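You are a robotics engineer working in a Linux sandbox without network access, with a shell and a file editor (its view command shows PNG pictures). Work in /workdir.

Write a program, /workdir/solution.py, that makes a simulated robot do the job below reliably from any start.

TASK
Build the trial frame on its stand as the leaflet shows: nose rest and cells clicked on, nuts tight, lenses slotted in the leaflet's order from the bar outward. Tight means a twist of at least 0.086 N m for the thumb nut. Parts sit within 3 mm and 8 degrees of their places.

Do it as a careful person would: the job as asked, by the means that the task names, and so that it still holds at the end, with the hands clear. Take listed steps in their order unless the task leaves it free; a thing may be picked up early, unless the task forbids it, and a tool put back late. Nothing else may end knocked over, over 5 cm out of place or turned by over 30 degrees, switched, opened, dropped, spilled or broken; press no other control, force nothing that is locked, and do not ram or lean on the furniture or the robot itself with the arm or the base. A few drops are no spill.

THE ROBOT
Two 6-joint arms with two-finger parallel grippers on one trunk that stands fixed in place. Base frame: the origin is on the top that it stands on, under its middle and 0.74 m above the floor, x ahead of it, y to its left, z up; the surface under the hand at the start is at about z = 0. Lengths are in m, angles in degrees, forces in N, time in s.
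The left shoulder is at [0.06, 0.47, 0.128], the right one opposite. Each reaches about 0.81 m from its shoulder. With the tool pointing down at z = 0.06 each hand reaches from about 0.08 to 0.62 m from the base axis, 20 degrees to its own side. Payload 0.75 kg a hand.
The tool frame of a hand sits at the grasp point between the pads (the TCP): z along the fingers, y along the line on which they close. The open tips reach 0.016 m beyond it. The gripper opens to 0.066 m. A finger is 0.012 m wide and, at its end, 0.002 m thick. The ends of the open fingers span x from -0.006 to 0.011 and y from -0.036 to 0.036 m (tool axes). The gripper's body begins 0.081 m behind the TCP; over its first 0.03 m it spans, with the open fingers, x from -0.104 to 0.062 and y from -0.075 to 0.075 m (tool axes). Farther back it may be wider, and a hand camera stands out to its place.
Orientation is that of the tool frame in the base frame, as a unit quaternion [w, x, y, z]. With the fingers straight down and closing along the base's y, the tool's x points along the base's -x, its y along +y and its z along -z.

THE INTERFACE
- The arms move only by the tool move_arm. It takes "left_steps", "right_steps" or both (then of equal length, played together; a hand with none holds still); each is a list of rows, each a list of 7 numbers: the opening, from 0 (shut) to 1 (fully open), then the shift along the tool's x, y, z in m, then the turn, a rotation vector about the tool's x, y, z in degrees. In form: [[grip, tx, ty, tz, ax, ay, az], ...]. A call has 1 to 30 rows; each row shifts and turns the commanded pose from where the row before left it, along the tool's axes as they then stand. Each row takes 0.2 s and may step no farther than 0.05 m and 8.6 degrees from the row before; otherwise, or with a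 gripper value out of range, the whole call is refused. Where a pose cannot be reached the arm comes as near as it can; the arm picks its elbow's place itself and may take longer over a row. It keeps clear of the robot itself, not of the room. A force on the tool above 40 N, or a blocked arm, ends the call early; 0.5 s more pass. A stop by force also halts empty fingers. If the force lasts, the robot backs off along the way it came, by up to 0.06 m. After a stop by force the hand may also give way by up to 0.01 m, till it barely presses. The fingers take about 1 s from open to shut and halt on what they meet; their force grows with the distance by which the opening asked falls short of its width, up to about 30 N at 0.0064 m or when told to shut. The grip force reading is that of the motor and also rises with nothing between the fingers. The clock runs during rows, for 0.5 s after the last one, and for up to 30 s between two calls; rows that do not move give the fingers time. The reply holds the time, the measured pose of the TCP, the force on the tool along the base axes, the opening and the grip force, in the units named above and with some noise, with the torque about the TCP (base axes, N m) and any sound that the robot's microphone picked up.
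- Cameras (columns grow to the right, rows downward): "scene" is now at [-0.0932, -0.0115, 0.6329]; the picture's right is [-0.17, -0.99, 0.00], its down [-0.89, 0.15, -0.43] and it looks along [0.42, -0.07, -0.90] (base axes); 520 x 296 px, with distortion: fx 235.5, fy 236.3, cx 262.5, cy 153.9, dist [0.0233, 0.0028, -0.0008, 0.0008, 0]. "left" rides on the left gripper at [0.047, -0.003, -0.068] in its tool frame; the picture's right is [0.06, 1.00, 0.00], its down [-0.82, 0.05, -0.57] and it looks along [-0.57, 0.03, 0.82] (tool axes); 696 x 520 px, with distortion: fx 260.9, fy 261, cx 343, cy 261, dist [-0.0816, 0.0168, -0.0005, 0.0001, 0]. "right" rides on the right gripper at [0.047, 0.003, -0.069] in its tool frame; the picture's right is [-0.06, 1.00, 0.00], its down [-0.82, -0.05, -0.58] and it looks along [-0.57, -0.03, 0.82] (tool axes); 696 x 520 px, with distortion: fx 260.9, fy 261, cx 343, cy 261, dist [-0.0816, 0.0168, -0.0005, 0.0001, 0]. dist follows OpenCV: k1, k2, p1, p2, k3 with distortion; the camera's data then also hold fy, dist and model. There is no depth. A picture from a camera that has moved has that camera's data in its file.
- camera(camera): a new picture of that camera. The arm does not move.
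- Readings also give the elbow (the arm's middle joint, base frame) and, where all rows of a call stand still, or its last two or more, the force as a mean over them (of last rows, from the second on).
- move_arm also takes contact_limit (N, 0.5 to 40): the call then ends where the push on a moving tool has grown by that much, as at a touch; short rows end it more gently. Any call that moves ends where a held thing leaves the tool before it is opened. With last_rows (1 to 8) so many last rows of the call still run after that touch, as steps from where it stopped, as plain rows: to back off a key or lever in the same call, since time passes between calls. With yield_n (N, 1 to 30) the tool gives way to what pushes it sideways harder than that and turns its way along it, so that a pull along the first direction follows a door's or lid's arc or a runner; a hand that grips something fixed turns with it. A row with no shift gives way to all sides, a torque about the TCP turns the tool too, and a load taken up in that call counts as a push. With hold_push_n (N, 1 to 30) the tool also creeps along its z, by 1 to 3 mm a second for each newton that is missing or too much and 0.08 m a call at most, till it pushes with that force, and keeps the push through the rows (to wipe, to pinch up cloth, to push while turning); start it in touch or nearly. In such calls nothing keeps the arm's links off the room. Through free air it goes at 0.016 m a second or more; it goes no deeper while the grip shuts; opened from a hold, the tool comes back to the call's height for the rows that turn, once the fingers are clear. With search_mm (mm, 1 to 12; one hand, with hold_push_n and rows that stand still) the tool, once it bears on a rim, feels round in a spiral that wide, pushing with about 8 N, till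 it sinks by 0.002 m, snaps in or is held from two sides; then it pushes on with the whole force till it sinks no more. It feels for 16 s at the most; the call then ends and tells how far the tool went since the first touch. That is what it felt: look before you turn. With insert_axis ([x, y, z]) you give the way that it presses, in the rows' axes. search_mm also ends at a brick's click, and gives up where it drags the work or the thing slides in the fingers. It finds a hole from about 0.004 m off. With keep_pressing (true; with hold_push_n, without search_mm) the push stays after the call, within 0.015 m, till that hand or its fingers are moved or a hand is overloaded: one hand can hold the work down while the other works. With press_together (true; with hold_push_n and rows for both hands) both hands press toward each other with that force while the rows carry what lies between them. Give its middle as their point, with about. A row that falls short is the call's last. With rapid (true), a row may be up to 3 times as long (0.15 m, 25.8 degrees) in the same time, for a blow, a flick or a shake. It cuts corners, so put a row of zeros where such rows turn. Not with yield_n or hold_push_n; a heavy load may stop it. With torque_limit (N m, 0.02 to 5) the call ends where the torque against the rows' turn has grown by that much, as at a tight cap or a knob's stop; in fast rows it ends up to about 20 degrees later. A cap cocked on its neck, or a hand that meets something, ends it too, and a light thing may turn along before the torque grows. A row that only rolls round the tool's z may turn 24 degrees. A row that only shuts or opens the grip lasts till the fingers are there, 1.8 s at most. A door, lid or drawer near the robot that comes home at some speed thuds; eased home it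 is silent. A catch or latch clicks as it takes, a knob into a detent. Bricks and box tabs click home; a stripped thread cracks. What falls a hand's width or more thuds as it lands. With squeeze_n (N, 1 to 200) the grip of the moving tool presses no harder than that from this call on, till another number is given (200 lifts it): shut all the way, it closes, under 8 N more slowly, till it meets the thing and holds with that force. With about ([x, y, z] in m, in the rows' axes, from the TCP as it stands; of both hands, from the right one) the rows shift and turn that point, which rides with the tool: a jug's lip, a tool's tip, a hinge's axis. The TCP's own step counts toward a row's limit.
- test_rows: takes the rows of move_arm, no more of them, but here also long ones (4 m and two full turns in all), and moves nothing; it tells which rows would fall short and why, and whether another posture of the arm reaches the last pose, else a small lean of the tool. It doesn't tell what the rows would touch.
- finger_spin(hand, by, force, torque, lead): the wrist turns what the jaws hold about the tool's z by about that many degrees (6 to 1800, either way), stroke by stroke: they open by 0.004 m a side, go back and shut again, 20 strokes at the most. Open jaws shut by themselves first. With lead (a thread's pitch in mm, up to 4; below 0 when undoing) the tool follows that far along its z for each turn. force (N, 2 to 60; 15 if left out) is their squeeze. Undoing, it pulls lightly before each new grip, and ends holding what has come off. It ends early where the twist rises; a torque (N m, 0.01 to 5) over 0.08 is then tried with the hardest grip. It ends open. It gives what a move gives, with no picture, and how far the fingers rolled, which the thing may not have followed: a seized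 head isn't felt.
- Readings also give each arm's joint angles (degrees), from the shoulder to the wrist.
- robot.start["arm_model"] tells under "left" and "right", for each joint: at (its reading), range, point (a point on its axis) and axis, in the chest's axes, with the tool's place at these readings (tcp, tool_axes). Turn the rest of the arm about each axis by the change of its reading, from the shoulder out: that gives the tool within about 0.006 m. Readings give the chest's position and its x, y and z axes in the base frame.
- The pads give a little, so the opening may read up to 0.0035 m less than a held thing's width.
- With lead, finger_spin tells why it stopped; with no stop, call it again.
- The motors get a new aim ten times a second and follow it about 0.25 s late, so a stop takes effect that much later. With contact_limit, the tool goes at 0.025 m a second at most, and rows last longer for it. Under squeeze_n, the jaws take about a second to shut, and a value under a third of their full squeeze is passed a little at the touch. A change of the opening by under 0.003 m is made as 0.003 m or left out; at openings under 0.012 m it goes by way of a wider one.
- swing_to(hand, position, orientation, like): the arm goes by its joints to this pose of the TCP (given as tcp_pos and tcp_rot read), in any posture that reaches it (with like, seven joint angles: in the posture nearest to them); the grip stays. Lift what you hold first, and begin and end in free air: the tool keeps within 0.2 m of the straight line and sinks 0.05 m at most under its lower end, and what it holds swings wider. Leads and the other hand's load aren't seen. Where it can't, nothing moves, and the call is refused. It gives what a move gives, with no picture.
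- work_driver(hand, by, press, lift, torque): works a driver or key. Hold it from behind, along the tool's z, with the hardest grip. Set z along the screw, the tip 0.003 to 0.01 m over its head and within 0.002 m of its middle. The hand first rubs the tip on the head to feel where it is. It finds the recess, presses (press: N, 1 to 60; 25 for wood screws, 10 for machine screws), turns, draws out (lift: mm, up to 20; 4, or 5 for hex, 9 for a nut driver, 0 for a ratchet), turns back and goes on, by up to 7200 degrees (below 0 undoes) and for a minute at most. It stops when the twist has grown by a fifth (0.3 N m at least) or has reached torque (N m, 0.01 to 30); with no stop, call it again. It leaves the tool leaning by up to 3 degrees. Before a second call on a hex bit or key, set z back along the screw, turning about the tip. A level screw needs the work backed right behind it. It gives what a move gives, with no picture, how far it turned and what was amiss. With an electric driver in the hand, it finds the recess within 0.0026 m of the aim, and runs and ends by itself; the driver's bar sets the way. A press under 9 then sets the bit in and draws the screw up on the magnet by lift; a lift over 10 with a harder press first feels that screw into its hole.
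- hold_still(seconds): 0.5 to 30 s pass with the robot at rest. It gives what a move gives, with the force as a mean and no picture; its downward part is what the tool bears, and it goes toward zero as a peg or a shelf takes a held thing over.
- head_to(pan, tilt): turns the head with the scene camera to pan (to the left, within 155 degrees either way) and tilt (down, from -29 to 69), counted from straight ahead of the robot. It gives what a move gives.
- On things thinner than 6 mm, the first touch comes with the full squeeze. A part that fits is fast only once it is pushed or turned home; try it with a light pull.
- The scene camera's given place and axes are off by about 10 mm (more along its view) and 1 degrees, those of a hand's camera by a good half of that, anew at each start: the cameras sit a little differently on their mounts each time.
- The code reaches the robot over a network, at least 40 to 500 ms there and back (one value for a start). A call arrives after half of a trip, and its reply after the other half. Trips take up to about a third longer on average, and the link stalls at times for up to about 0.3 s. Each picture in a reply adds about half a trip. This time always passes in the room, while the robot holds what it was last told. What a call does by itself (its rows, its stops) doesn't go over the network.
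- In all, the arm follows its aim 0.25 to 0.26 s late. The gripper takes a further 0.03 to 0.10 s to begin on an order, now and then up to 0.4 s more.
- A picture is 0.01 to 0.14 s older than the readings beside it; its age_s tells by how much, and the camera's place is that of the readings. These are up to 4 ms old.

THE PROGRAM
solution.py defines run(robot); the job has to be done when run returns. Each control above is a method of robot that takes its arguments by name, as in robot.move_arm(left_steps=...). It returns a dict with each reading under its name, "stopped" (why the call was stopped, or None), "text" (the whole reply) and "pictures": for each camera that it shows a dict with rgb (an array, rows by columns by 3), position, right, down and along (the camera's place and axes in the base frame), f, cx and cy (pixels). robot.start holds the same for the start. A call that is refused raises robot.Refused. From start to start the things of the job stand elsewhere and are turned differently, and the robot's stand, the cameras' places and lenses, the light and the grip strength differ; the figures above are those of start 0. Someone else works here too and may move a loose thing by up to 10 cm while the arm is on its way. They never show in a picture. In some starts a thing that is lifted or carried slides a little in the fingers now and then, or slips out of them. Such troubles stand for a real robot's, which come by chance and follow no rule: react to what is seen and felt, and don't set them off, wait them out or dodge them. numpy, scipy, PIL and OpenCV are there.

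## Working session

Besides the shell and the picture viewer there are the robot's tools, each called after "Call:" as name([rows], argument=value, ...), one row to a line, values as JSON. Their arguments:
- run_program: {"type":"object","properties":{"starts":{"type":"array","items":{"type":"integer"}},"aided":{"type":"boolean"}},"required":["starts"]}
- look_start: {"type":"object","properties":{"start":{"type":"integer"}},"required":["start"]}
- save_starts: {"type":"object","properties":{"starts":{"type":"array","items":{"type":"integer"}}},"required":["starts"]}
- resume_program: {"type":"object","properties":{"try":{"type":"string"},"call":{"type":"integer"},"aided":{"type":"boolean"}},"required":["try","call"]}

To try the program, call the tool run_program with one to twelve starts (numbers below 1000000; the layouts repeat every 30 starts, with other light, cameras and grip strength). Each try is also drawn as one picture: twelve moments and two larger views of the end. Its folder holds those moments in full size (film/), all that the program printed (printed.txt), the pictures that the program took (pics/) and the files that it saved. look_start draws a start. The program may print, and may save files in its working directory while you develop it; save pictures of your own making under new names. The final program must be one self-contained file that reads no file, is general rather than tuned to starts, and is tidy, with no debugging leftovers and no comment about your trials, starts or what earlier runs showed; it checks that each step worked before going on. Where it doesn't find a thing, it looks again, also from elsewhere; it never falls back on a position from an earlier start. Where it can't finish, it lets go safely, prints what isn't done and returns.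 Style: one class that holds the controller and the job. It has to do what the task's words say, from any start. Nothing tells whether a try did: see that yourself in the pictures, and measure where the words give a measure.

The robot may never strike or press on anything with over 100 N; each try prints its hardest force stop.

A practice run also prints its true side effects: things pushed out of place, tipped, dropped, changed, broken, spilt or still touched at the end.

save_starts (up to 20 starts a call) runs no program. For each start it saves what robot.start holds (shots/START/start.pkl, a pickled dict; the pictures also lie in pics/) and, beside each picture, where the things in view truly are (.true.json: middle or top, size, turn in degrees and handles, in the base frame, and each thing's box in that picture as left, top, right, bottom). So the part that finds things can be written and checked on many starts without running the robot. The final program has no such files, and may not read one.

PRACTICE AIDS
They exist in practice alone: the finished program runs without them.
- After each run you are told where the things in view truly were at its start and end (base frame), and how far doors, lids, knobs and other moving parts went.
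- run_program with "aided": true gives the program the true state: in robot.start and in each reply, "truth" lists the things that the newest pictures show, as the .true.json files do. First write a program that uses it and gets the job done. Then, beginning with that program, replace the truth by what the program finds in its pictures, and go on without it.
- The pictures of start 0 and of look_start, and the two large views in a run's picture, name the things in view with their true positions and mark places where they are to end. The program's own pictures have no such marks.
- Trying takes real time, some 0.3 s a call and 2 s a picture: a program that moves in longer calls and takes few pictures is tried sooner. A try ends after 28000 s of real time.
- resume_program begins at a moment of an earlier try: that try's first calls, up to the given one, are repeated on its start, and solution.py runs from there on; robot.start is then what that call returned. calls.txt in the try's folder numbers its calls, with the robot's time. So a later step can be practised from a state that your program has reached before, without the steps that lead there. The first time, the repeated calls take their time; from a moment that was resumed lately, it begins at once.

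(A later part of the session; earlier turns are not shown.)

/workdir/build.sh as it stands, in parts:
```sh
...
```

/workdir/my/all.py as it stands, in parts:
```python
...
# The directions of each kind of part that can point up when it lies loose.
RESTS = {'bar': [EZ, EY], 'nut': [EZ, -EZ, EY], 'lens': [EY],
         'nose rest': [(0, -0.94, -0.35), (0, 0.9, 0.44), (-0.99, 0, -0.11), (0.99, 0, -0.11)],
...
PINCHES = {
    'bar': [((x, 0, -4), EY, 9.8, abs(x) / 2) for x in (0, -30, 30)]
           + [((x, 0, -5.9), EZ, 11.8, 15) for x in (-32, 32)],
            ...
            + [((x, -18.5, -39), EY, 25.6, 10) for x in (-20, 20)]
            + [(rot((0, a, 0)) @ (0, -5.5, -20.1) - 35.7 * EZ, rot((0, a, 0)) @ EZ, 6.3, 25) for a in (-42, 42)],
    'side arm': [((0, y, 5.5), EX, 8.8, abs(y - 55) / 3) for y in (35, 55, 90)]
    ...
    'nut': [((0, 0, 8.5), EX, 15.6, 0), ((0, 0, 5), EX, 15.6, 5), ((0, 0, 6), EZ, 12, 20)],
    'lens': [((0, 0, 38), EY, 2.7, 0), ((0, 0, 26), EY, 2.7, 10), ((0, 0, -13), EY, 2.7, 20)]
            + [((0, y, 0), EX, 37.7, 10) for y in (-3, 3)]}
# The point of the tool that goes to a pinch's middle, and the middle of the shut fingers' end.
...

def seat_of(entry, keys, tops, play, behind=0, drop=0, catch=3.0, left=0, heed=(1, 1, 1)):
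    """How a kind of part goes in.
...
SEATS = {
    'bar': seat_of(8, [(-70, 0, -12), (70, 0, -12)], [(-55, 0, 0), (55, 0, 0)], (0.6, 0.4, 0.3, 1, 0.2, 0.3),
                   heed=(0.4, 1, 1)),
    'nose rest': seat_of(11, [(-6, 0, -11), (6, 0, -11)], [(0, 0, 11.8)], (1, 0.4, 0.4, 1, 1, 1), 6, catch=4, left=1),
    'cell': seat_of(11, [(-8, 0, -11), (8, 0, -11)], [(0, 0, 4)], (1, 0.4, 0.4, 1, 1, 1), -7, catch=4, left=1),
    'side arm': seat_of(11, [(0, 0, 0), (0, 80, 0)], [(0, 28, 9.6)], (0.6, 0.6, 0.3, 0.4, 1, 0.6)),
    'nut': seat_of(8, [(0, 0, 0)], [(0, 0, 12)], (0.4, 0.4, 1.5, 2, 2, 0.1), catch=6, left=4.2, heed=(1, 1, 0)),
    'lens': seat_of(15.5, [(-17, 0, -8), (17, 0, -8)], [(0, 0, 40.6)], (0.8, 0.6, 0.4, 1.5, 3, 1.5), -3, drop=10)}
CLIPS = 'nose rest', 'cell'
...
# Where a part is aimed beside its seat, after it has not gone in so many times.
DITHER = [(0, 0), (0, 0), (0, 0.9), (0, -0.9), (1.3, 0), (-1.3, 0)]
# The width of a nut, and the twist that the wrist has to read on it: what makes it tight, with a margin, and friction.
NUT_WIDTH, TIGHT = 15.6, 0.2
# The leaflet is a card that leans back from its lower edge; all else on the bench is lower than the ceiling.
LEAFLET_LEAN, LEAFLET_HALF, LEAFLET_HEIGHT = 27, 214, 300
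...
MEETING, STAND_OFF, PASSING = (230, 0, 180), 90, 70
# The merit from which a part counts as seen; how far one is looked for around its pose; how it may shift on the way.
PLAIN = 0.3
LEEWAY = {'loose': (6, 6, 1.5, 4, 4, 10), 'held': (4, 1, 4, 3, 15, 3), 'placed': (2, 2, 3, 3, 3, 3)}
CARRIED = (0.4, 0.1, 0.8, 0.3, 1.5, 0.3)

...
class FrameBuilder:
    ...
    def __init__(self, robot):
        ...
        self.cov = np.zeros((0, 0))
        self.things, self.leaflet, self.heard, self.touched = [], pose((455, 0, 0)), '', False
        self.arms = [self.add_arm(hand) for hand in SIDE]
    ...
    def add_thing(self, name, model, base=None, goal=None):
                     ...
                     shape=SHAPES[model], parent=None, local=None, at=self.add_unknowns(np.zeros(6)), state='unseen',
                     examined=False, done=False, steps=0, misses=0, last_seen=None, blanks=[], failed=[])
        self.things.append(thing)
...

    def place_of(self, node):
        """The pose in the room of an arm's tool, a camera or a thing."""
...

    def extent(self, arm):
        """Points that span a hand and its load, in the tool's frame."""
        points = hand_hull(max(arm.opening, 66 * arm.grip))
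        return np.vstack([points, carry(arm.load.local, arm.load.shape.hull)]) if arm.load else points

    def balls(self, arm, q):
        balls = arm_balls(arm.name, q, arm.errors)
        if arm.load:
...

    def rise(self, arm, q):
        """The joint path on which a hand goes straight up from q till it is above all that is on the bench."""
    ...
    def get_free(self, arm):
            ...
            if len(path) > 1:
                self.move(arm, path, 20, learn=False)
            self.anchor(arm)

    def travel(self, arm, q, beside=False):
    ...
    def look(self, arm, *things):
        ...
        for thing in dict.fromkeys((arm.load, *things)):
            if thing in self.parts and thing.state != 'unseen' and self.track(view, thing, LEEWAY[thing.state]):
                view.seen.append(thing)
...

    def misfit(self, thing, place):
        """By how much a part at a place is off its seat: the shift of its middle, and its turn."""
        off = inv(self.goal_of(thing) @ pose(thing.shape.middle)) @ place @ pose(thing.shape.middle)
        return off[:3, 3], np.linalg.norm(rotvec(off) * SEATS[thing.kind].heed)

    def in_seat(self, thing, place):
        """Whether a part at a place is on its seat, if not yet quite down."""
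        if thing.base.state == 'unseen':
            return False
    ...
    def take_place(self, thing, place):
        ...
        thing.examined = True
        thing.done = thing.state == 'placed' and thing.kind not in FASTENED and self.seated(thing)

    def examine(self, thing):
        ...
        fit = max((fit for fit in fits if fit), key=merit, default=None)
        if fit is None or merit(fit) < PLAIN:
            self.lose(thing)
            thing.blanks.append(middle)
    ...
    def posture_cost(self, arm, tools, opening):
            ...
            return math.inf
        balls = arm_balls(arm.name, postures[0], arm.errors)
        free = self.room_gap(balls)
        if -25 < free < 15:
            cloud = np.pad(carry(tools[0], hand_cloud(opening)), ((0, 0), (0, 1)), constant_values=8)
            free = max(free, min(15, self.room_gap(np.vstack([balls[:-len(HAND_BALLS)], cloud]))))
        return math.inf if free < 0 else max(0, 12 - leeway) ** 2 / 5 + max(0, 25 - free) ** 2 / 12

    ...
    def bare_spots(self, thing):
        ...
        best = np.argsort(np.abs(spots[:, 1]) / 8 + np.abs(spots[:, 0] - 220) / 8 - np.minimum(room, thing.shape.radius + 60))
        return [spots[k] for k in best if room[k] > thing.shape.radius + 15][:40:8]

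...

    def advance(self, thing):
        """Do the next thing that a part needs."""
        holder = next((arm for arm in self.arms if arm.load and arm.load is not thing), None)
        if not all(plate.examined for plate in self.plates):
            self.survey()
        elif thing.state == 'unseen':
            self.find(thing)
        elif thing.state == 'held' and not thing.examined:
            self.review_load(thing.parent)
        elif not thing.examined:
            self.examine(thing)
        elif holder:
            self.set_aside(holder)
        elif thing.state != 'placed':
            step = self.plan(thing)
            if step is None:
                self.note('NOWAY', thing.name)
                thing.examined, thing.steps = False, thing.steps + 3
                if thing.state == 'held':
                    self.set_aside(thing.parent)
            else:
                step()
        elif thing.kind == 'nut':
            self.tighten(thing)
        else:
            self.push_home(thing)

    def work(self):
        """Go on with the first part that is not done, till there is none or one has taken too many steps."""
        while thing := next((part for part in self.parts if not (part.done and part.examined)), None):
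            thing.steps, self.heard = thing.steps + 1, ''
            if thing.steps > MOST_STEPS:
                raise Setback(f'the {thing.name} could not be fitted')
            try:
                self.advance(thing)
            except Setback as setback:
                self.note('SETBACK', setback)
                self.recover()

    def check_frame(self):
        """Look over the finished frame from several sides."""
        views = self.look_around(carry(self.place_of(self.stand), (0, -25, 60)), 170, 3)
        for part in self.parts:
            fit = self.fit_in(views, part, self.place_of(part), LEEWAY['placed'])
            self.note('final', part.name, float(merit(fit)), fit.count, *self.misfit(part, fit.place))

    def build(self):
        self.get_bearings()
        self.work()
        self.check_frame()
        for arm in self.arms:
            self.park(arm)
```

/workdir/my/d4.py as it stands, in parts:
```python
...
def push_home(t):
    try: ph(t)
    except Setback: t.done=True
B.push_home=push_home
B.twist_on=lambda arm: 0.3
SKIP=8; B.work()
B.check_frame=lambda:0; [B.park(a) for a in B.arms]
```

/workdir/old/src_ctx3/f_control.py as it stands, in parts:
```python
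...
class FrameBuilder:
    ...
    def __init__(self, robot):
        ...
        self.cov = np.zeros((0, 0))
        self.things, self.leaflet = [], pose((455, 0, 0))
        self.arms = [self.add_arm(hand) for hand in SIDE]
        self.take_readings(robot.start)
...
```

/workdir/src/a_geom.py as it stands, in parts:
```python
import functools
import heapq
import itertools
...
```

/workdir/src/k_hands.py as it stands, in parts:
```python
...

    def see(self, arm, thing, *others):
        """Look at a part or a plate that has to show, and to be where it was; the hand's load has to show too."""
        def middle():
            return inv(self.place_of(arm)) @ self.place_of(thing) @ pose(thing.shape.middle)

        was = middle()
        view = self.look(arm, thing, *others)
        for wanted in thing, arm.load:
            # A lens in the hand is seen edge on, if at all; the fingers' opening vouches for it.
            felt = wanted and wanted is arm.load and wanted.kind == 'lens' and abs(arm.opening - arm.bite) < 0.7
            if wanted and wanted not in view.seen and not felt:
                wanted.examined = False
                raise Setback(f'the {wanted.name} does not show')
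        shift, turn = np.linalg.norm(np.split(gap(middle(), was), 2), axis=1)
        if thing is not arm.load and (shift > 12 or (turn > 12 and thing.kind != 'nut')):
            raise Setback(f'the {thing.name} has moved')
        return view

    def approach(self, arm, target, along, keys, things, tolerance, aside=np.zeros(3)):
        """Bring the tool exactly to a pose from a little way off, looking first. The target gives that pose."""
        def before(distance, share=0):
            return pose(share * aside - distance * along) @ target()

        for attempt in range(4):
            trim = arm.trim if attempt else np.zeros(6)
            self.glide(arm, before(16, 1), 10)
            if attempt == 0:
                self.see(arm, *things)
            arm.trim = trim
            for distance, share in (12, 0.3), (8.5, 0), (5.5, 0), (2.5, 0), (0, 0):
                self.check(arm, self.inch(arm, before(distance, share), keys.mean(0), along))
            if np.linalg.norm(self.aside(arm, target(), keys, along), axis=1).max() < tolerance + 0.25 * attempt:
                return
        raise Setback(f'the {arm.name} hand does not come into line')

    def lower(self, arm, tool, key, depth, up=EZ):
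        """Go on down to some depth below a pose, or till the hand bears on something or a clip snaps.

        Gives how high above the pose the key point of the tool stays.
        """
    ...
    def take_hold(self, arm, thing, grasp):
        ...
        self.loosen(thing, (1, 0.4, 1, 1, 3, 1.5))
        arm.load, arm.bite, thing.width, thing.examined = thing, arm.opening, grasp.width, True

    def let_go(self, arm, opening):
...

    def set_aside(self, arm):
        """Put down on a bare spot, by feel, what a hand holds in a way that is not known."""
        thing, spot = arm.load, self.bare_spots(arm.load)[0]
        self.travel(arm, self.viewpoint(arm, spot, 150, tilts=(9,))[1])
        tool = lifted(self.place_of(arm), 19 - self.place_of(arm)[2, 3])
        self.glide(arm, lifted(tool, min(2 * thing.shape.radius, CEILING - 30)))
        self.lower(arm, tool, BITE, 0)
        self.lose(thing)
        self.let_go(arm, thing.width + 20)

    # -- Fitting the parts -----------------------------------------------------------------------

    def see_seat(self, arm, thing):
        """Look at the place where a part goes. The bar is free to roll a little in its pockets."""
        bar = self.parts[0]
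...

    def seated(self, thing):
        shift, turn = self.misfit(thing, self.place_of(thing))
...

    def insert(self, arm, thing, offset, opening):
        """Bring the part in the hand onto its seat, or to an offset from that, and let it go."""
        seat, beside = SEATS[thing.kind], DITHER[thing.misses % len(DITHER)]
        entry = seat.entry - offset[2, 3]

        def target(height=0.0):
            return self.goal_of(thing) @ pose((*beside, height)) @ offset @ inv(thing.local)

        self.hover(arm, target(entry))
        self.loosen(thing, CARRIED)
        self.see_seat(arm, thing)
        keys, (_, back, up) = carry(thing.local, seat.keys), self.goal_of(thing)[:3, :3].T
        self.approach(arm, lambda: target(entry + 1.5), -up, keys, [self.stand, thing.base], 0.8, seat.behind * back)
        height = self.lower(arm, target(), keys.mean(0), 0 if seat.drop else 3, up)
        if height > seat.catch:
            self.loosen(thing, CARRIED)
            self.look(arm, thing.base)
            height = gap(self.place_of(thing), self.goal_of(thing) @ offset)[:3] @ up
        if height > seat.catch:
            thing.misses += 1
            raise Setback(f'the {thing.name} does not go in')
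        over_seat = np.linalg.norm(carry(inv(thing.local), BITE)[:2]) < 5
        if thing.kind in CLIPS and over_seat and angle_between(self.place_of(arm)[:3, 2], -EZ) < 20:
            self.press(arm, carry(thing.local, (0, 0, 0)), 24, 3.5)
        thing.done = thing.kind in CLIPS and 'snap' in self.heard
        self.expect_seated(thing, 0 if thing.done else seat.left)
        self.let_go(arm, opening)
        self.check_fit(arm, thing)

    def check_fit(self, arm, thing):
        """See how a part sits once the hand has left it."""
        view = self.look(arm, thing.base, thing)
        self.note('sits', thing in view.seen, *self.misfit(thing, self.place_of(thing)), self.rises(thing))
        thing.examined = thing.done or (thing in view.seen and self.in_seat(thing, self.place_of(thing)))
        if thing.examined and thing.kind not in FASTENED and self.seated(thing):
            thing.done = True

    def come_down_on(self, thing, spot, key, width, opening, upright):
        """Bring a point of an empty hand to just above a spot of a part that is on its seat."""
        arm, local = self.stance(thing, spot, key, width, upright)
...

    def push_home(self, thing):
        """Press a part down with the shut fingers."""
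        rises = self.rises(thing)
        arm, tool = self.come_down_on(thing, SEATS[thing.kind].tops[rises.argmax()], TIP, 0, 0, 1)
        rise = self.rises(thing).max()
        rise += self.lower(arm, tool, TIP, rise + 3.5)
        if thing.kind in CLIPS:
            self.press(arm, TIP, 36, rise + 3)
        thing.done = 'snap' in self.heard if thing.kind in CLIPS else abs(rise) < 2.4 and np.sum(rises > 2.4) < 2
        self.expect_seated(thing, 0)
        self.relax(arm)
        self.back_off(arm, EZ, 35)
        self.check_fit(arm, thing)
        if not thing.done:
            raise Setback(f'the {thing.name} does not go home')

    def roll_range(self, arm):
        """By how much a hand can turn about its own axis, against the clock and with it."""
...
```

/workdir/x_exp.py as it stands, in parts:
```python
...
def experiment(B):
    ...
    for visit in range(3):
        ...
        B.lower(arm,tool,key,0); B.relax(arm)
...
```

```bash
cd /workdir && cp -r src old/src_ctx7 2>/dev/null; echo "LIMIT,SKIP=2400,14" > x_exp.py && head -22 src/a_geom.py && cat > my/e1.py <<'EOF'
exec(open('/workdir/my/ed.py').read())
# ---- things
sub('e_things',"RESTS = {'bar': [EZ, EY], 'nut': [EZ, -EZ, EY], 'lens': [EY],","RESTS = {'bar': [EZ, EY], 'nut': [EZ, -EZ, EY], 'lens': [EY, (0.95, 0, -0.31), (-0.95, 0, -0.31)],")
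sub('e_things',"abs(x) / 2) for x in (0, -30, 30)]","abs(x) / 2) for x in (0, -15, 15, -30, 30, -52, 52)]")
sub('e_things',"""            + [(rot((0, a, 0)) @ (0, -5.5, -20.1) - 35.7 * EZ, rot((0, a, 0)) @ EZ, 6.3, 25) for a in (-42, 42)],""",
"""            + [(rot((0, a, 0)) @ (0, -5.5, -19.7) - 35.7 * EZ, rot((0, a, 0)) @ EZ, 7.2, 30)
               for a in (-138, -42, 42, 138)],""")
sub('e_things',"""((0, 0, -13), EY, 2.7, 20)]
            + [((0, y, 0), EX, 37.7, 10) for y in (-3, 3)]}""","""((0, 0, -13), EY, 2.7, 20)]
            + [((x, 0, 0), EY, 2.7, 25) for x in (-16, 16)] + [((0, y, 0), EX, 37.7, 10) for y in (-3, 3)]}""")
sub('e_things',"def seat_of(entry, keys, tops, play, behind=0, drop=0, catch=3.0, left=0, heed=(1, 1, 1)):","def seat_of(entry, keys, tops, play, behind=0, drop=0, catch=4.5, left=0, heed=(1, 1, 1)):")
sub('e_things',"""                   heed=(0.4, 1, 1)),""","""                   catch=3.5, heed=(0.4, 1, 1)),""")
sub('e_things',"6, catch=4, left=1)","6, left=1)")
sub('e_things',"-7, catch=4, left=1)","-7, left=1)")
sub('e_things',"catch=6, left=4.2","catch=6.8, left=4.2")
sub('e_things',"(0.8, 0.6, 0.4, 1.5, 3, 1.5), -3, drop=10)}","(0.8, 0.6, 0.4, 1.5, 3, 1.5), -7,\n                    drop=10, catch=14, heed=(1, 0.3, 1))}")
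sub('e_things',"DITHER = [(0, 0), (0, 0), (0, 0.9), (0, -0.9), (1.3, 0), (-1.3, 0)]","DITHER = [(0, 0), (0, 0), (1.3, 0), (-1.3, 0), (0, 0.9), (0, -0.9)]")
sub('e_things',"""# The width of a nut, and the twist that the wrist has to read on it: what makes it tight, with a margin, and friction.
NUT_WIDTH, TIGHT = 15.6, 0.2
""","""# A nut's width, its way down for each degree, and the degrees that it turns freely before it nears the side arm.
NUT_WIDTH, NUT_LEAD, NUT_RUN = 15.6, 0.7 / 360, 2110
# The twist that makes a nut tight, and what the wrist's own friction adds to its reading.
TIGHT, WRIST_FRICTION = 0.086, 0.024
""")
sub('e_things',"""# The merit from which a part counts as seen; how far one is looked for around its pose; how it may shift on the way.
PLAIN = 0.3
LEEWAY = {'loose': (6, 6, 1.5, 4, 4, 10), 'held': (4, 1, 4, 3, 15, 3), 'placed': (2, 2, 3, 3, 3, 3)}
""","""# The merit from which a part counts as seen, in the open and among the others on the frame.
PLAIN, FAINT = 0.3, 0.2
# How far a part is looked for around its pose, and how it may shift in the fingers on the way.
LEEWAY = {'loose': (6, 6, 1.5, 4, 4, 10), 'held': (4, 1, 4, 3, 15, 3), 'placed': (2, 2, 3, 3, 3, 3),
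          'edge on': (0.7, 0.3, 3, 1, 2, 1)}
""")
# ---- control
sub('f_control',"""                     examined=False, done=False, steps=0, misses=0, last_seen=None, blanks=[], failed=[])""",
"""                     examined=False, done=False, last_seen=None, blanks=[], failed=[], run=0,
                     steps=0, misses=0, pushes=0, reviews=0, impasses=0)""")
sub('f_control',"""    def place_of(self, node):""",'''    def riders(self, node):
        """All things that go along with a node."""
        return [rider for thing in self.things if thing.parent is node for rider in (thing, *self.riders(thing))]

    def place_of(self, node):''')
fn('f_control','attach','')
fn('f_control','line_to','''
    def line_to(self, arm, *tools):
        """The joint path that takes the tool straight from pose to pose."""
        path = []
        for start, end in zip((self.place_of(arm), *tools), tools):
            count = 1 + int(np.linalg.norm(gap(end, start) * (1, 1, 1, 2, 2, 2)) / 8)
            path += [self.posture(arm, between(start, end, (k + 1) / count)) for k in range(count)]
        return path
''')
# ---- travel
fn('h_travel','extent','''
    def extent(self, arm):
        """Points that span a hand and its load, in the tool's frame."""
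        back = inv(self.place_of(arm))
        return np.vstack([hand_hull(max(arm.opening, 66 * arm.grip))]
                         + [carry(back @ self.place_of(thing), thing.shape.hull) for thing in self.riders(arm)])
''')
sub('h_travel',"""    def rise(self, arm, q):""",'''    def hand_gap(self, arm, q, opening):
        """The same for an arm in a posture; where it is close, the hand's true shape counts."""
        balls = arm_balls(arm.name, q, arm.errors)
        free = self.room_gap(balls)
        if -25 < free < 15:
            cloud = carry(links(arm.name, q, arm.errors)[-1], hand_cloud(opening))
            balls = np.vstack([balls[:-len(HAND_BALLS)], np.c_[cloud, np.full(len(cloud), 8)]])
            free = max(free, min(15, self.room_gap(balls)))
        return free

    def rise(self, arm, q):''')
sub('h_travel',"""                self.move(arm, path, 20, learn=False)
            self.anchor(arm)""","""                self.move(arm, path, 20, learn=False)
            with contextlib.suppress(Setback):
                self.anchor(arm)""")
sub('a_geom',"import functools\n","import contextlib\nimport functools\n")
# ---- find
fn('i_find','track','''
    def pivoted(self, view, thing):
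        """The best fit of a held part that has pivoted about the pinch or rolled over between the fingers."""
        pinch, place = self.place_of(thing.parent) @ pose(BITE), self.place_of(thing)
        lengthwise = thing.local[:3, np.ptp(thing.shape.hull, axis=0).argmax()]
        turns = [angle * EY for angle in range(-80, 81, 20) if angle] + [90 * lengthwise, -90 * lengthwise]
        return max((self.fit(view, thing, 20, pinch @ pose(turn=turn) @ inv(pinch) @ place, LEEWAY['held'])
                    for turn in turns), key=merit)

    def track(self, view, thing):
        """Follow a part in a new view, where it was or near that; tells whether it shows."""
        spread = LEEWAY['edge on' if thing.kind == 'lens' and thing is view.arm.load else thing.state]
        near = self.fit(view, thing)
        far = self.fit(view, thing, 20, spread=spread) if merit(near) < 0.7 else near
        best = max(merit(near), merit(far))
        if spread is LEEWAY['held'] and best < 0.45:
            turned = self.pivoted(view, thing)
            if merit(turned) > max(0.42, best + 0.12) and turned.count > 1.5 * thing.shape.radius:
                self.shift_to(view, thing, turned, spread)
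                return True
        if merit(near) > max(PLAIN, best - 0.08) and self.accept(view, thing, near, 25):
            return True
        if merit(far) < PLAIN + 0.05 or far.count < 1.5 * thing.shape.radius:
            return False
        self.loosen(thing, spread)
        return self.accept(view, thing, far)
''')
sub('i_find',"self.track(view, thing, LEEWAY[thing.state])","self.track(view, thing)")
fn('i_find','misfit','''
    def misfit(self, thing, place):
        """By how much a part at a place is off its seat: the shift where it meets the seat, and its turn."""
        seat = SEATS[thing.kind]
        key = pose(seat.keys.mean(0))
        off = inv(self.goal_of(thing) @ key) @ place @ key
        return off[:3, 3], np.linalg.norm(rotvec(off) * seat.heed)
''')
sub('i_find',"thing.done = thing.state == 'placed' and thing.kind not in FASTENED and self.seated(thing)","thing.done = thing.state == 'placed' and (thing.done if thing.kind in FASTENED else self.seated(thing))")
sub('i_find',"        if fit is None or merit(fit) < PLAIN:\n","        if fit is None or merit(fit) < (FAINT if thing.done and self.in_seat(thing, fit.place) else PLAIN):\n")
# ---- plan
sub('j_plan',"""        balls = arm_balls(arm.name, postures[0], arm.errors)
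        free = self.room_gap(balls)
        if -25 < free < 15:
            cloud = np.pad(carry(tools[0], hand_cloud(opening)), ((0, 0), (0, 1)), constant_values=8)
            free = max(free, min(15, self.room_gap(np.vstack([balls[:-len(HAND_BALLS)], cloud]))))
""","""        free = self.hand_gap(arm, postures[0], opening)
""")
fn('j_plan','stance','''
    def stance(self, thing, spot, key, opening, upright, headings):
        """The best arm and pose, in the frame of a part's seat, to put a point of an empty hand on a spot."""
        seat = self.goal_of(thing) @ pose(self.height_of(thing) * EZ)
        at = carry(seat, spot)
        points, ways = self.obstacles(thing, at), []
        for arm, lean, heading in itertools.product(self.arms, (0, 2, 4, 7, 10, 15, 22), headings):
            tool = leaning(arm.name, pose(at, rot((0, 0, yaw_of(seat) + heading)) @ DOWN) @ pose(-key), at, lean)
            way = self.way_down(arm, tool, max(0, opening - 10), points, (min(10, opening),), 8)
            if way:
                cost = way[0] + upright * lean + np.abs(joints_for(arm.name, tool, arm.errors) - arm.q).sum() / 30
                ways.append((cost, len(ways), arm, inv(seat) @ tool))
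        if not ways:
            raise Setback(f'no hand gets at the {thing.name}')
        return min(ways)[2:]
''')
sub('j_plan',"        return [spots[k] for k in best if room[k] > thing.shape.radius + 15][:40:8]","        return [spots[k] for k in best if room[k] >= min(room.max(), thing.shape.radius + 15)][:40:8]")
# ---- hands
fn('k_hands','see','''
    def see(self, arm, thing, *others):
        """Look at a part or a plate that has to show, and to be where it was; so has the hand's load."""
        def middle(node):
            return inv(self.place_of(arm)) @ self.place_of(node) @ pose(node.shape.middle)

        before = {node: middle(node) for node in (thing, arm.load) if node}
        view = self.look(arm, thing, *others)
        for node, was in before.items():
            # A lens in the hand is seen edge on, if at all; the fingers' opening vouches for it.
            felt = node is arm.load and node.kind == 'lens' and abs(arm.opening - arm.bite) < 0.7
            if node not in view.seen and not felt:
                node.examined = False
                raise Setback(f'the {node.name} does not show')
            shift, turn = np.linalg.norm(np.split(gap(middle(node), was), 2), axis=1)
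            if shift > 12 or (turn > 12 and node.kind != 'nut'):
                raise Setback(f'the {node.name} has moved')
        return view
''')
fn('k_hands','approach','''
    def approach(self, arm, target, along, keys, things, tolerance, aside=np.zeros(3)):
        """Bring the tool exactly to a pose from a little way off, looking on the way. The target gives that pose."""
        def before(distance, share=0):
            return pose(share * aside - distance * along) @ target()

        for attempt in range(4):
            trim = arm.trim if attempt else np.zeros(6)
            away = gap(target(), self.place_of(arm))[:3] @ along
            self.follow(arm, self.line_to(arm, before(max(16, away - 12), 1), before(16, 1)), 10)
            if attempt == 0:
                self.see(arm, *things)
            arm.trim = trim
            for distance, share in (12, 0.3), (8.5, 0), (5.5, 0), (2.5, 0), (0, 0):
                self.check(arm, self.inch(arm, before(distance, share), keys.mean(0), along))
            if arm.load and attempt < 2:
                self.see(arm, *things)
            if np.linalg.norm(self.aside(arm, target(), keys, along), axis=1).max() < tolerance + 0.25 * attempt:
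                return
        raise Setback(f'the {arm.name} hand does not come into line')
''')
sub('k_hands',"""        arm.load, arm.bite, thing.width, thing.examined = thing, arm.opening, grasp.width, True
""","""        arm.load, arm.bite = thing, arm.opening
        thing.width, thing.examined, thing.reviews = grasp.width, True, 0
        for rider in self.riders(thing):
            rider.examined = False
""")
fn('k_hands','set_aside','''
    def set_aside(self, arm):
        """Put down on a bare spot, by feel, what a hand holds in a way that is not known or of no use."""
        thing = arm.load
        found = next(filter(None, (self.viewpoint(arm, spot, 150, tilts=(9,)) for spot in self.bare_spots(thing))), None)
        if found is None:
            raise Setback(f'there is no room to put the {thing.name} down')
        self.travel(arm, found[1])
        tool = lifted(self.place_of(arm), 19 - self.place_of(arm)[2, 3])
        self.glide(arm, lifted(tool, min(2 * thing.shape.radius, CEILING - 30)))
        self.lower(arm, tool, BITE, 0)
        self.lose(thing)
        self.let_go(arm, thing.width + 20)
''')
sub('k_hands',"""    def seated(self, thing):""",'''    def height_of(self, thing):
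        """How high a part stands on its seat: a nut by the turns that it has left, any other by its looks."""
        return thing.run * NUT_LEAD if thing.kind == 'nut' else self.rises(thing).max()

    def seated(self, thing):''')
fn('k_hands','insert','''
    def insert(self, arm, thing, offset, opening):
        """Bring the part in the hand onto its seat, or to an offset from that, and let it go."""
        seat, beside = SEATS[thing.kind], DITHER[thing.misses % len(DITHER)]
        entry, (_, back, up) = seat.entry - offset[2, 3], self.goal_of(thing)[:3, :3].T

        def target(height=0.0):
            return self.goal_of(thing) @ pose((*beside, height)) @ offset @ inv(thing.local)

        self.hover(arm, pose(seat.behind * back) @ target(entry))
        self.loosen(thing, CARRIED)
        self.see_seat(arm, thing)
        keys = carry(thing.local, seat.keys)
        self.approach(arm, lambda: target(entry + 1.5), -up, keys, [self.stand, thing.base], 0.8, seat.behind * back)
        height = offset[2, 3] + self.lower(arm, target(), keys.mean(0), 0 if seat.drop else 3, up)
        if height > seat.catch and 'snap' not in self.heard:
            thing.misses += 1
            raise Setback(f'the {thing.name} does not go in')
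        over_seat = np.linalg.norm(carry(inv(thing.local), BITE)[:2]) < 5
        if thing.kind in CLIPS and over_seat and angle_between(self.place_of(arm)[:3, 2], -EZ) < 20:
            self.press(arm, carry(thing.local, (0, 0, 0)), 24, 3.5)
        thing.done = thing.kind in CLIPS and 'snap' in self.heard
        thing.run, thing.pushes = NUT_RUN, 0
        self.expect_seated(thing, 0 if thing.done else seat.left)
        self.let_go(arm, opening)
        self.check_fit(arm, thing)
''')
fn('k_hands','check_fit','''
    def check_fit(self, arm, thing):
        """See how a part sits once the hand has left it; where that is not plain, it is left to be examined."""
        shows = thing in self.look(arm, thing.base, thing).seen
        self.note('sits', shows, *self.misfit(thing, self.place_of(thing)), self.rises(thing))
        if thing.kind in FASTENED:
            thing.examined = thing.done or (shows and self.in_seat(thing, self.place_of(thing)))
        else:
            thing.examined = thing.done = thing.done or (shows and self.seated(thing))
''')
fn('k_hands','come_down_on','''
    def come_down_on(self, thing, spot, key, opening, upright, headings=range(0, 360, 20), stop=3):
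        """Bring a point of an empty hand to just above a spot of a part that is on its seat."""
        arm, local = self.stance(thing, spot, key, opening, upright, headings)

        def target(height=0.0):
            return self.goal_of(thing) @ pose((height + self.height_of(thing)) * EZ) @ local

        arm.grip = opening / 66
        self.hover(arm, target())
        self.see_seat(arm, thing)
        self.approach(arm, lambda: target(stop), -EZ, key[None], [self.stand, thing.base, thing], 0.8)
        return arm, target()
''')
fn('k_hands','push_home','''
    def push_home(self, thing):
        """Press a part down with the shut fingers, each time a little harder."""
        rises = self.rises(thing)
        arm, tool = self.come_down_on(thing, SEATS[thing.kind].tops[rises.argmax()], TIP, 0, 1)
        rise = self.height_of(thing)
        rise += self.lower(arm, tool, TIP, rise + 3.5)
        thing.pushes += 1
        thing.done = abs(rise) < 2.4 and np.sum(rises > 2.4) < 2
        if thing.kind in CLIPS:
            self.press(arm, TIP, 33 + 3 * min(3, thing.pushes), rise + 3)
            thing.done = 'snap' in self.heard or (thing.done and thing.pushes > 3)
        self.expect_seated(thing, 0)
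        self.relax(arm)
        self.back_off(arm, EZ, 35)
        self.check_fit(arm, thing)
''')
fn('k_hands','roll_range','')
fn('k_hands','twist_on','')
fn('k_hands','tighten','''
    def straighten(self, cell):
        """Stand the tabs of a cell's lenses upright, by closing the fingers loosely on all of them from both sides."""
        arm, tool = self.come_down_on(cell, (0, -19.4, -3.7), TIP, 41, 2, headings=(-90, 90), stop=0)
        for opening in 28, 21, 15.5, 41:
            self.set_grip(arm, opening)
        self.back_off(arm, EZ, 35)

    def surround(self, nut, key):
        """Bring the open fingers down around a nut; gives the arm, and how far it can roll back and forth there."""
        def clear(angle):
            q = arm.q - SIDE[arm.name] * angle * np.eye(6)[5]
            return abs(q[5]) < 160 and self.hand_gap(arm, q, NUT_WIDTH + 10) > 0

        arm, tool = self.come_down_on(nut, (0, 0, 5.5), key, NUT_WIDTH + 10, 4)
        self.lower(arm, tool, key, 0)
        self.relax(arm)
        back, forth = (max([0, *itertools.takewhile(clear, range(8 * way, 400 * way, 8 * way))], key=abs)
                       for way in (-1, 1))
        if forth - back < 30:
            raise Setback(f'there is no room to turn the {nut.name}')
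        return arm, back, forth

    def leave_nut(self, arm, nut):
        self.set_grip(arm, NUT_WIDTH + 10)
        self.expect_seated(nut, self.height_of(nut))
        self.back_off(arm, EZ, 25)
        self.check_fit(arm, nut)

    def run_down(self, nut):
        """Run a nut some way down its stud, in long strokes with a light grip."""
        arm, back, forth = self.surround(nut, np.array([0.3, 0, 16]))
        rest = max(0, nut.run - 1250)
        while nut.run > rest:
            self.roll(arm, NUT_WIDTH + 10, back)
            stroke = min(forth + max(0, -back) * (back < 0 and not hasattr(nut, 'x')), nut.run - rest)
        self.leave_nut(arm, nut)
''')
EOF
python my/e1.py && tail -20 src/k_hands.py
```

```text
import functools
import heapq
import itertools
import math
from types import SimpleNamespace

import cv2
import numpy as np
from scipy.spatial import ConvexHull
from scipy.spatial.transform import Rotation


class Node(SimpleNamespace):
    """A record that equals only itself: an arm, a camera, a thing or a grasp."""
    __eq__, __ne__, __hash__ = object.__eq__, object.__ne__, object.__hash__


# ---------------------------------------------------------------------------
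# Rigid motions. Lengths are in millimetres and angles in degrees throughout.
# ---------------------------------------------------------------------------

EX, EY, EZ = np.eye(3)
        back, forth = (max([0, *itertools.takewhile(clear, range(8 * way, 400 * way, 8 * way))], key=abs)
                       for way in (-1, 1))
        if forth - back < 30:
            raise Setback(f'there is no room to turn the {nut.name}')
        return arm, back, forth

    def leave_nut(self, arm, nut):
        self.set_grip(arm, NUT_WIDTH + 10)
        self.expect_seated(nut, self.height_of(nut))
        self.back_off(arm, EZ, 25)
        self.check_fit(arm, nut)

    def run_down(self, nut):
        """Run a nut some way down its stud, in long strokes with a light grip."""
        arm, back, forth = self.surround(nut, np.array([0.3, 0, 16]))
        rest = max(0, nut.run - 1250)
        while nut.run > rest:
            self.roll(arm, NUT_WIDTH + 10, back)
            stroke = min(forth + max(0, -back) * (back < 0 and not hasattr(nut, 'x')), nut.run - rest)
        self.leave_nut(arm, nut)
```

```bash
cd /workdir && cat > my/e2.py <<'EOF'
exec(open('/workdir/my/ed.py').read())
fn('k_hands','run_down','''
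    def run_down(self, nut):
        """Run a nut some way down its stud, in long strokes with a light grip."""
        arm, back, forth = self.surround(nut, np.array([0.3, 0, 16]))
        count = math.ceil(min(nut.run, 1200) / (forth - back))
        stroke = min(nut.run, 1200) // count
        for k in range(count):
            self.roll(arm, NUT_WIDTH + 10, -stroke if k else back)
            nut.run -= stroke
            self.roll(arm, NUT_WIDTH - 2.5, stroke)
            self.note('stroke', stroke, nut.run, float(arm.opening), arm.force)
        self.leave_nut(arm, nut)

    def tighten(self, nut):
        """Turn a nut on in small steps with the hardest grip, till the wrist feels that it is tight."""
        arm, back, forth = self.surround(nut, np.array([1.7, 0, 16]))
        back, twists = max(back, -30), [0.0] * 8
        count = (min(forth, 30) - back) // 3
        for k in range(4 * count):
            if k % count == 0:
                self.roll(arm, NUT_WIDTH + 10, -3 * count if k else back)
            self.roll(arm, 0, 3)
            if not NUT_WIDTH - 4 < arm.opening < NUT_WIDTH + 2:
                nut.examined = False
                raise Setback(f'the {nut.name} is not between the fingers')
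            twists.append(-arm.torque @ links(arm.name, arm.q)[-1][:3, 2] - WRIST_FRICTION)
            nut.done = np.mean(twists[-3:]) > 1.4 * TIGHT or np.mean(twists[-8:]) > TIGHT
            if nut.done:
                break
        self.note('twists', len(twists) - 8, ' '.join(f'{t * 100:.0f}' for t in twists[8:]), arm.force)
        self.leave_nut(arm, nut)
''')
sub('k_hands',"""        for opening in 28, 21, 15.5, 41:
""","""        for opening in 28, 21, 15.5, 28, 41:
""")
sub('k_hands',"""        arm, tool = self.come_down_on(cell,""","""        arm, _ = self.come_down_on(cell,""")
fn('l_job','review_load','''
    def attempt(self, step, *arguments):
        """Do a step, and after a setback get the hands free again; tells whether the step went through."""
        self.heard = ''
        try:
            step(*arguments)
        except Setback as setback:
            self.trouble = str(setback)
            self.note('SETBACK', setback)
            self.recover()
            return False
        return True

    def review_load(self, arm):
        """Have another look at a part that did not show in the hand, against the bare bench."""
        thing = arm.load
        thing.reviews += 1
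        view = thing.reviews < 4 and self.look_at(self.bare_spots(thing)[0], 150, arms=[arm])
        thing.examined = bool(view) and thing in view.seen
        if not thing.examined:
            self.set_aside(arm)

    def make_way(self, thing):
        """There is no way to a part's place: put it down anew, look again, or take a loose neighbour away."""
        def apart(part):
            return -depth_in(part.shape, carry(inv(self.place_of(part)) @ self.place_of(thing), thing.shape.hull), 40).max()

        thing.examined, thing.impasses = False, thing.impasses + 1
        if thing.state == 'held':
            self.set_aside(thing.parent)
        elif thing.impasses > 1:
            loose = [part for part in self.parts if part is not thing and part.state == 'loose' and part.kind != 'lens']
            for part in sorted((part for part in loose if apart(part) < 40), key=apart):
                if not part.examined:
                    self.examine(part)
                if part.state == 'loose' and (ways := self.ways_to_pick(part)):
                    min(ways.values(), key=lambda way: way[0])[1]()
                    break
''')
fn('l_job','advance','''
    def advance(self, thing):
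        """Do the next thing that a part needs."""
        holder = next((arm for arm in self.arms if arm.load and arm.load is not thing), None)
        if not all(plate.examined for plate in self.plates):
            self.survey()
        elif holder:
            self.set_aside(holder)
        elif thing.state == 'unseen':
            self.find(thing)
        elif thing.state == 'held' and not thing.examined:
            self.review_load(thing.parent)
        elif not thing.examined:
            self.examine(thing)
        elif thing.state != 'placed':
            (self.plan(thing) or functools.partial(self.make_way, thing))()
        elif thing.kind == 'nut':
            (self.run_down if thing.run > 30 else self.tighten)(thing)
        elif thing.kind == 'lens' or (thing.pushes > 1 and not self.seated(thing)):
            self.lay(thing, self.place_of(thing))
        else:
            self.push_home(thing)

    def undone(self):
        return [part for part in self.parts if not (part.done and part.examined)]
''')
fn('l_job','work','''
    def work(self):
        """Go on with the first part that is not done; tells whether all got done within a fair number of steps."""
        while self.undone():
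            thing = self.undone()[0]
            thing.steps += 1
            if thing.steps + 3 * thing.impasses > MOST_STEPS:
                return False
            self.attempt(self.advance, thing)
        return True
''')
fn('l_job','check_frame','''
    def check_frame(self):
        """Look over the finished frame from several sides; a part that does not show in its seat is to be examined."""
        views = self.look_around(carry(self.place_of(self.stand), (0, -25, 60)), 170, 3)
        for part in self.parts:
            fit = views and self.fit_in(views, part, self.place_of(part), LEEWAY['placed'])
            part.examined = bool(fit) and merit(fit) > FAINT and self.in_seat(part, fit.place)
            self.note('final', part.name, part.examined, float(merit(fit)), fit.count, *self.misfit(part, fit.place))
''')
fn('l_job','build','''
    def build(self):
        """The whole job. Whatever comes of it, the hands end empty and clear, and what is not done is told."""
        if any(self.attempt(self.get_bearings) for _ in range(3)) and self.work():
            for cell in (part for part in self.parts if part.kind == 'cell'):
                self.attempt(self.straighten, cell) or self.attempt(self.straighten, cell)
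            self.attempt(self.check_frame)
            self.work()
        for arm in self.arms:
            for _ in range(2):
                if arm.load:
                    self.attempt(self.set_aside, arm)
        for arm in self.arms:
            self.attempt(self.park, arm)
        if self.undone():
            print('Not done:', ', '.join(part.name for part in self.undone()) + '. Last trouble:', self.trouble)
''')
sub('f_control',"self.things, self.leaflet, self.heard, self.touched = [], pose((455, 0, 0)), '', False","self.things, self.leaflet = [], pose((455, 0, 0))\n        self.heard, self.trouble, self.touched = '', 'none', False")
sub('x_log',"'pick insert hand_over lay_down examine find search recover park lose tighten push_home check_all survey set_aside review_load'","'pick insert hand_over lay_down examine find search recover park lose tighten run_down straighten make_way push_home check_frame survey set_aside review_load'")
sub('x_log',"        else: B.work()\n","        else: B.get_bearings=lambda:0; B.build()\n")
sub('x_log',"s.__dict__.update(_U(io.BytesIO(state)).load()); s.robot=robot;","s.trouble=''; s.__dict__.update(_U(io.BytesIO(state)).load()); s.robot=robot; [t.__dict__.setdefault(k,0) for t in s.things for k in 'run pushes reviews impasses'.split()];")
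sub('x_log',"        if s.now>LIMIT: raise TimeoutError\n","        if s.now>LIMIT: raise TimeoutError\n")
EOF
python my/e2.py && sed -i 's/B.twist_on=lambda arm: 0.3/tg=B.tighten\ndef tighten(t):\n    try: tg(t)\n    except Setback as e: B.note(e)\n    t.done=t.examined=True\nB.tighten=tighten/; s/^SKIP=8; B.work()/SKIP=8; B.get_bearings=B.check_frame=lambda:0; B.build()/; /^B.check_frame=lambda:0; \[B.park/d' my/d4.py && ./build.sh x_log.py x_exp.py && time python my/d4.py 5 && cut -c1-150 my/log.txt | grep -v "lower\|aside\|sits\|press\|opening\|PARK" | tail -60; python my/q3.py 20:17:185:2
```

```text
2501 solution.py
Not done: nose rest, left cell, right cell, left side arm, right side arm, left nut, right nut, red lens, black lens, yellow lens, blue lens, green lens, white lens. Last trouble: the right hand does not come into line
     0 c0 PLAN bar 1.4s
     0 c0 PICK right bar grasp[ 0.  0. -4.]z[ 0.  0. -1.]y[0. 1. 0.] [0. 0. 0. 0. 0. 0.] 33.80
    82 c32 SETBACK the right hand does not come into line
    82 c32 RECOVER
    82 c32 PLAN bar 1.2s
    82 c32 PICK right bar grasp[ 0.  0. -4.]z[ 0.  0. -1.]y[ 0. -1.  0.] [0. 0. 0. 0. 0. 0.] 33.80
    93 c43 PLAN bar 0.0s
    93 c43 INSERT right bar [0. 0. 0. 0. 0. 0.] 23.80
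   105 c59 PLAN nose rest 2.2s
   105 c59 PICK left nose rest grasp[  6.  13. -34.]z[-1.   0.   0.3]y[0. 1. 0.] [0. 0. 0. 0. 0. 0.] 27.30
   118 c71 PLAN nose rest 0.8s
   118 c71 HAND_OVER nose rest grasp[ 0.   0.  -1.5]z[ 0.  0. -1.]y[0. 1. 0.] [235.6 -11.4 188.7  41.  -41.   83.1]
   132 c82 PLAN nose rest 0.0s
   132 c82 INSERT right nose rest [0. 0. 0. 0. 0. 0.] 30.70
   147 c103 PUSH_HOME nose rest
   153 c115 PUSH_HOME nose rest
   158 c126 PUSH_HOME nose rest
   163 c137 PUSH_HOME nose rest
   168 c148 PUSH_HOME nose rest
   173 c159 PUSH_HOME nose rest
   178 c170 PUSH_HOME nose rest
   183 c181 PUSH_HOME nose rest
   188 c192 PUSH_HOME nose rest
   193 c203 PUSH_HOME nose rest
   198 c214 PUSH_HOME nose rest
   203 c225 PUSH_HOME nose rest
   208 c236 PUSH_HOME nose rest
   213 c247 PUSH_HOME nose rest
   218 c258 PUSH_HOME nose rest
   223 c269 PUSH_HOME nose rest
   228 c280 PUSH_HOME nose rest
   233 c291 PUSH_HOME nose rest
   238 c302 PUSH_HOME nose rest
   243 c313 PUSH_HOME nose rest
   248 c324 PUSH_HOME nose rest
   253 c335 PUSH_HOME nose rest
   258 c346 PUSH_HOME nose rest
   263 c357 PUSH_HOME nose rest
   268 c368 PUSH_HOME nose rest
   273 c379 PUSH_HOME nose rest
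   278 c390 PUSH_HOME nose rest
20:17:185:2 left cell loose low 8.6 mid [280.2 257.8  23.6] leaflet [490.  70.   0.] -4.0
l[-13,-6,-21]z:things3 l[-13,-6,-50]z:ok2 l[0,-20,-56]x:floor2 l[0,-20,-56]x:own3 l[0,-20,-56]x:things1 l[0,-22,-37]x:floor4 l[0,-22,-37]x:things14 l[0,-9,-37]x:floor2 l[0,-9,-37]x:things16 l[0,0,-1]x:floor1 l[0,0,-1]x:things13 l[13,-6,-21]z:ok2 l[13,-6,-50]z:ok5
('w', 'left', 'left cell', 'grasp[ 13.2  -5.5 -50.3]z[ 0.2 -1.   0.2]y[-0.7  0.   0.7]', '[0. 0. 0. 0. 0. 0.]', '31.20') 0.7154543399810791
real	0m44.192s
user	0m44.150s
sys	0m0.100s
```

```bash
cd /workdir && cat > my/e3.py <<'EOF'
exec(open('/workdir/my/ed.py').read())
sub('k_hands',"""        self.expect_seated(thing, 0)
        self.relax(arm)""","""        self.expect_seated(thing, 0 if thing.done else np.clip(rise, 0, 8))
        self.relax(arm)""")
sub('l_job',"(thing.pushes > 1 and not self.seated(thing))","thing.pushes > (5 if self.seated(thing) else 1)")
sub('my/d4.py',"    try: ph(t)\n    except Setback: t.done=True","    try: ph(t)\n    except Setback: pass\n    t.done=t.examined=True; B.expect_seated(t,0)")
EOF
python my/e3.py && ./build.sh x_log.py x_exp.py && time python my/d4.py 5 && cut -c1-130 my/log.txt | grep -v "lower\|aside\|sits\|press\|opening\|PARK\|PLAN" | tail -50
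```

```text
2501 solution.py
   186 c144 PUSH_HOME left cell
   192 c156 PICK left right cell grasp[ 0.   0.  -1.5]z[ 0.  0. -1.]y[0. 1. 0.] [0. 0. 0. 0. 0. 0.] 40.70
   202 c166 INSERT left right cell [0. 0. 0. 0. 0. 0.] 30.70
   213 c184 PUSH_HOME right cell
   219 c196 PICK left left side arm grasp[ 0.  55.   5.5]z[ 0. -0. -1.]y[-1.  0.  0.] [0. 0. 0. 0. 0. 0.] 32.80
   229 c206 INSERT left left side arm [0. 0. 0. 0. 0. 0.] 22.80
   240 c222 PICK left right side arm grasp[ 0.  55.   5.5]z[ 0. -0. -1.]y[-1.  0.  0.] [0. 0. 0. 0. 0. 0.] 32.80
   247 c232 INSERT left right side arm [0. 0. 0. 0. 0. 0.] 22.80
   258 c248 PICK left left nut grasp[0.  0.  8.5]z[ 0. -0. -1.]y[-1.  0.  0.] [0. 0. 0. 0. 0. 0.] 39.60
   266 c258 INSERT left left nut [0. 0. 0. 0. 0. 0.] 29.60
   274 c273 RUN_DOWN left nut
   283 c284  stroke 300 1810 13.10 [0 0 0]
   289 c286  stroke 300 1510 13.10 [0 0 0]
   294 c288  stroke 300 1210 13.10 [0 0 0]
   300 c290  stroke 300 910 13.10 [0 0 0]
   301 c292 RUN_DOWN left nut
   311 c303  stroke 303 607 13.10 [0 0 0]
   316 c305  stroke 303 304 13.10 [0 0 0]
   322 c307  stroke 303 1 13.10 [0 0 0]
   323 c309 TIGHTEN left nut
   328 c320 the left nut is not between the fingers
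   328 c320 PICK left right nut grasp[0.  0.  8.5]z[ 0. -1.  0.]y[1. 0. 0.] [0. 0. 0. 0. 0. 0.] 39.60
   337 c330 LAY_DOWN left right nut [405.   39.    7.8   0.  127.3 127.3]
   349 c341 PICK left right nut grasp[0.  0.  8.5]z[ 0.  -0.7 -0.7]y[-1.  0.  0.] [0. 0. 0. 0. 0. 0.] 39.60
   361 c351 INSERT left right nut [  0.   0.   0.   0.   0. 120.] 29.60
   372 c366 RUN_DOWN right nut
   381 c377  stroke 300 1810 13.10 [0 0 0]
   387 c379  stroke 300 1510 13.10 [0 0 0]
   393 c381  stroke 300 1210 13.10 [0 0 0]
   398 c383  stroke 300 910 13.10 [0 0 0]
   399 c385 RUN_DOWN right nut
   409 c396  stroke 303 607 13.10 [0 0 0]
   415 c398  stroke 303 304 13.10 [0 0 0]
   420 c400  stroke 303 1 13.10 [0 0 0]
   422 c402 TIGHTEN right nut
   427 c413 the right nut is not between the fingers
   427 c413 PICK right red lens grasp[ 0.  0. 38.]z[-0.3  0.  -1. ]y[0. 1. 0.] [0. 0. 0. 0. 0. 0.] 26.70
   437 c423 INSERT right red lens [0. 0. 9. 0. 0. 0.] 16.70
   456 c438 PICK right black lens grasp[ 0.  0. 38.]z[ 0.  0. -1.]y[ 0. -1.  0.] [0. 0. 0. 0. 0. 0.] 26.70
   464 c448 INSERT right black lens [0. 0. 8. 0. 0. 0.] 16.70
   473 c461 PICK right yellow lens grasp[ 0.  0. 38.]z[-0.3  0.  -1. ]y[0. 1. 0.] [0. 0. 0. 0. 0. 0.] 26.70
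   481 c471 INSERT right yellow lens [ 0.  0. 10.  0.  0.  0.] 16.70
   496 c484 PICK right blue lens grasp[ 0.  0. 38.]z[ 0.  0. -1.]y[0. 1. 0.] [0. 0. 0. 0. 0. 0.] 26.70
   508 c495 INSERT right blue lens [0. 0. 8. 0. 0. 0.] 16.70
   523 c509 PICK right green lens grasp[ 0.  0. 38.]z[-0.3  0.  -1. ]y[0. 1. 0.] [0. 0. 0. 0. 0. 0.] 26.70
   536 c520 INSERT right green lens [ 0.  0. 10.  0.  0.  0.] 16.70
   551 c534 PICK right white lens grasp[ 0.  0. 38.]z[ 0.  0. -1.]y[0. 1. 0.] [0. 0. 0. 0. 0. 0.] 26.70
   563 c545 INSERT right white lens [0. 0. 8. 0. 0. 0.] 16.70
   578 c559 STRAIGHTEN left cell
   591 c573 STRAIGHTEN right cell
real	1m47.238s
user	1m47.124s
sys	0m0.240s
```

```bash
cd /workdir
./build.sh x_log.py x_exp.py
```

```text
2501 solution.py
```

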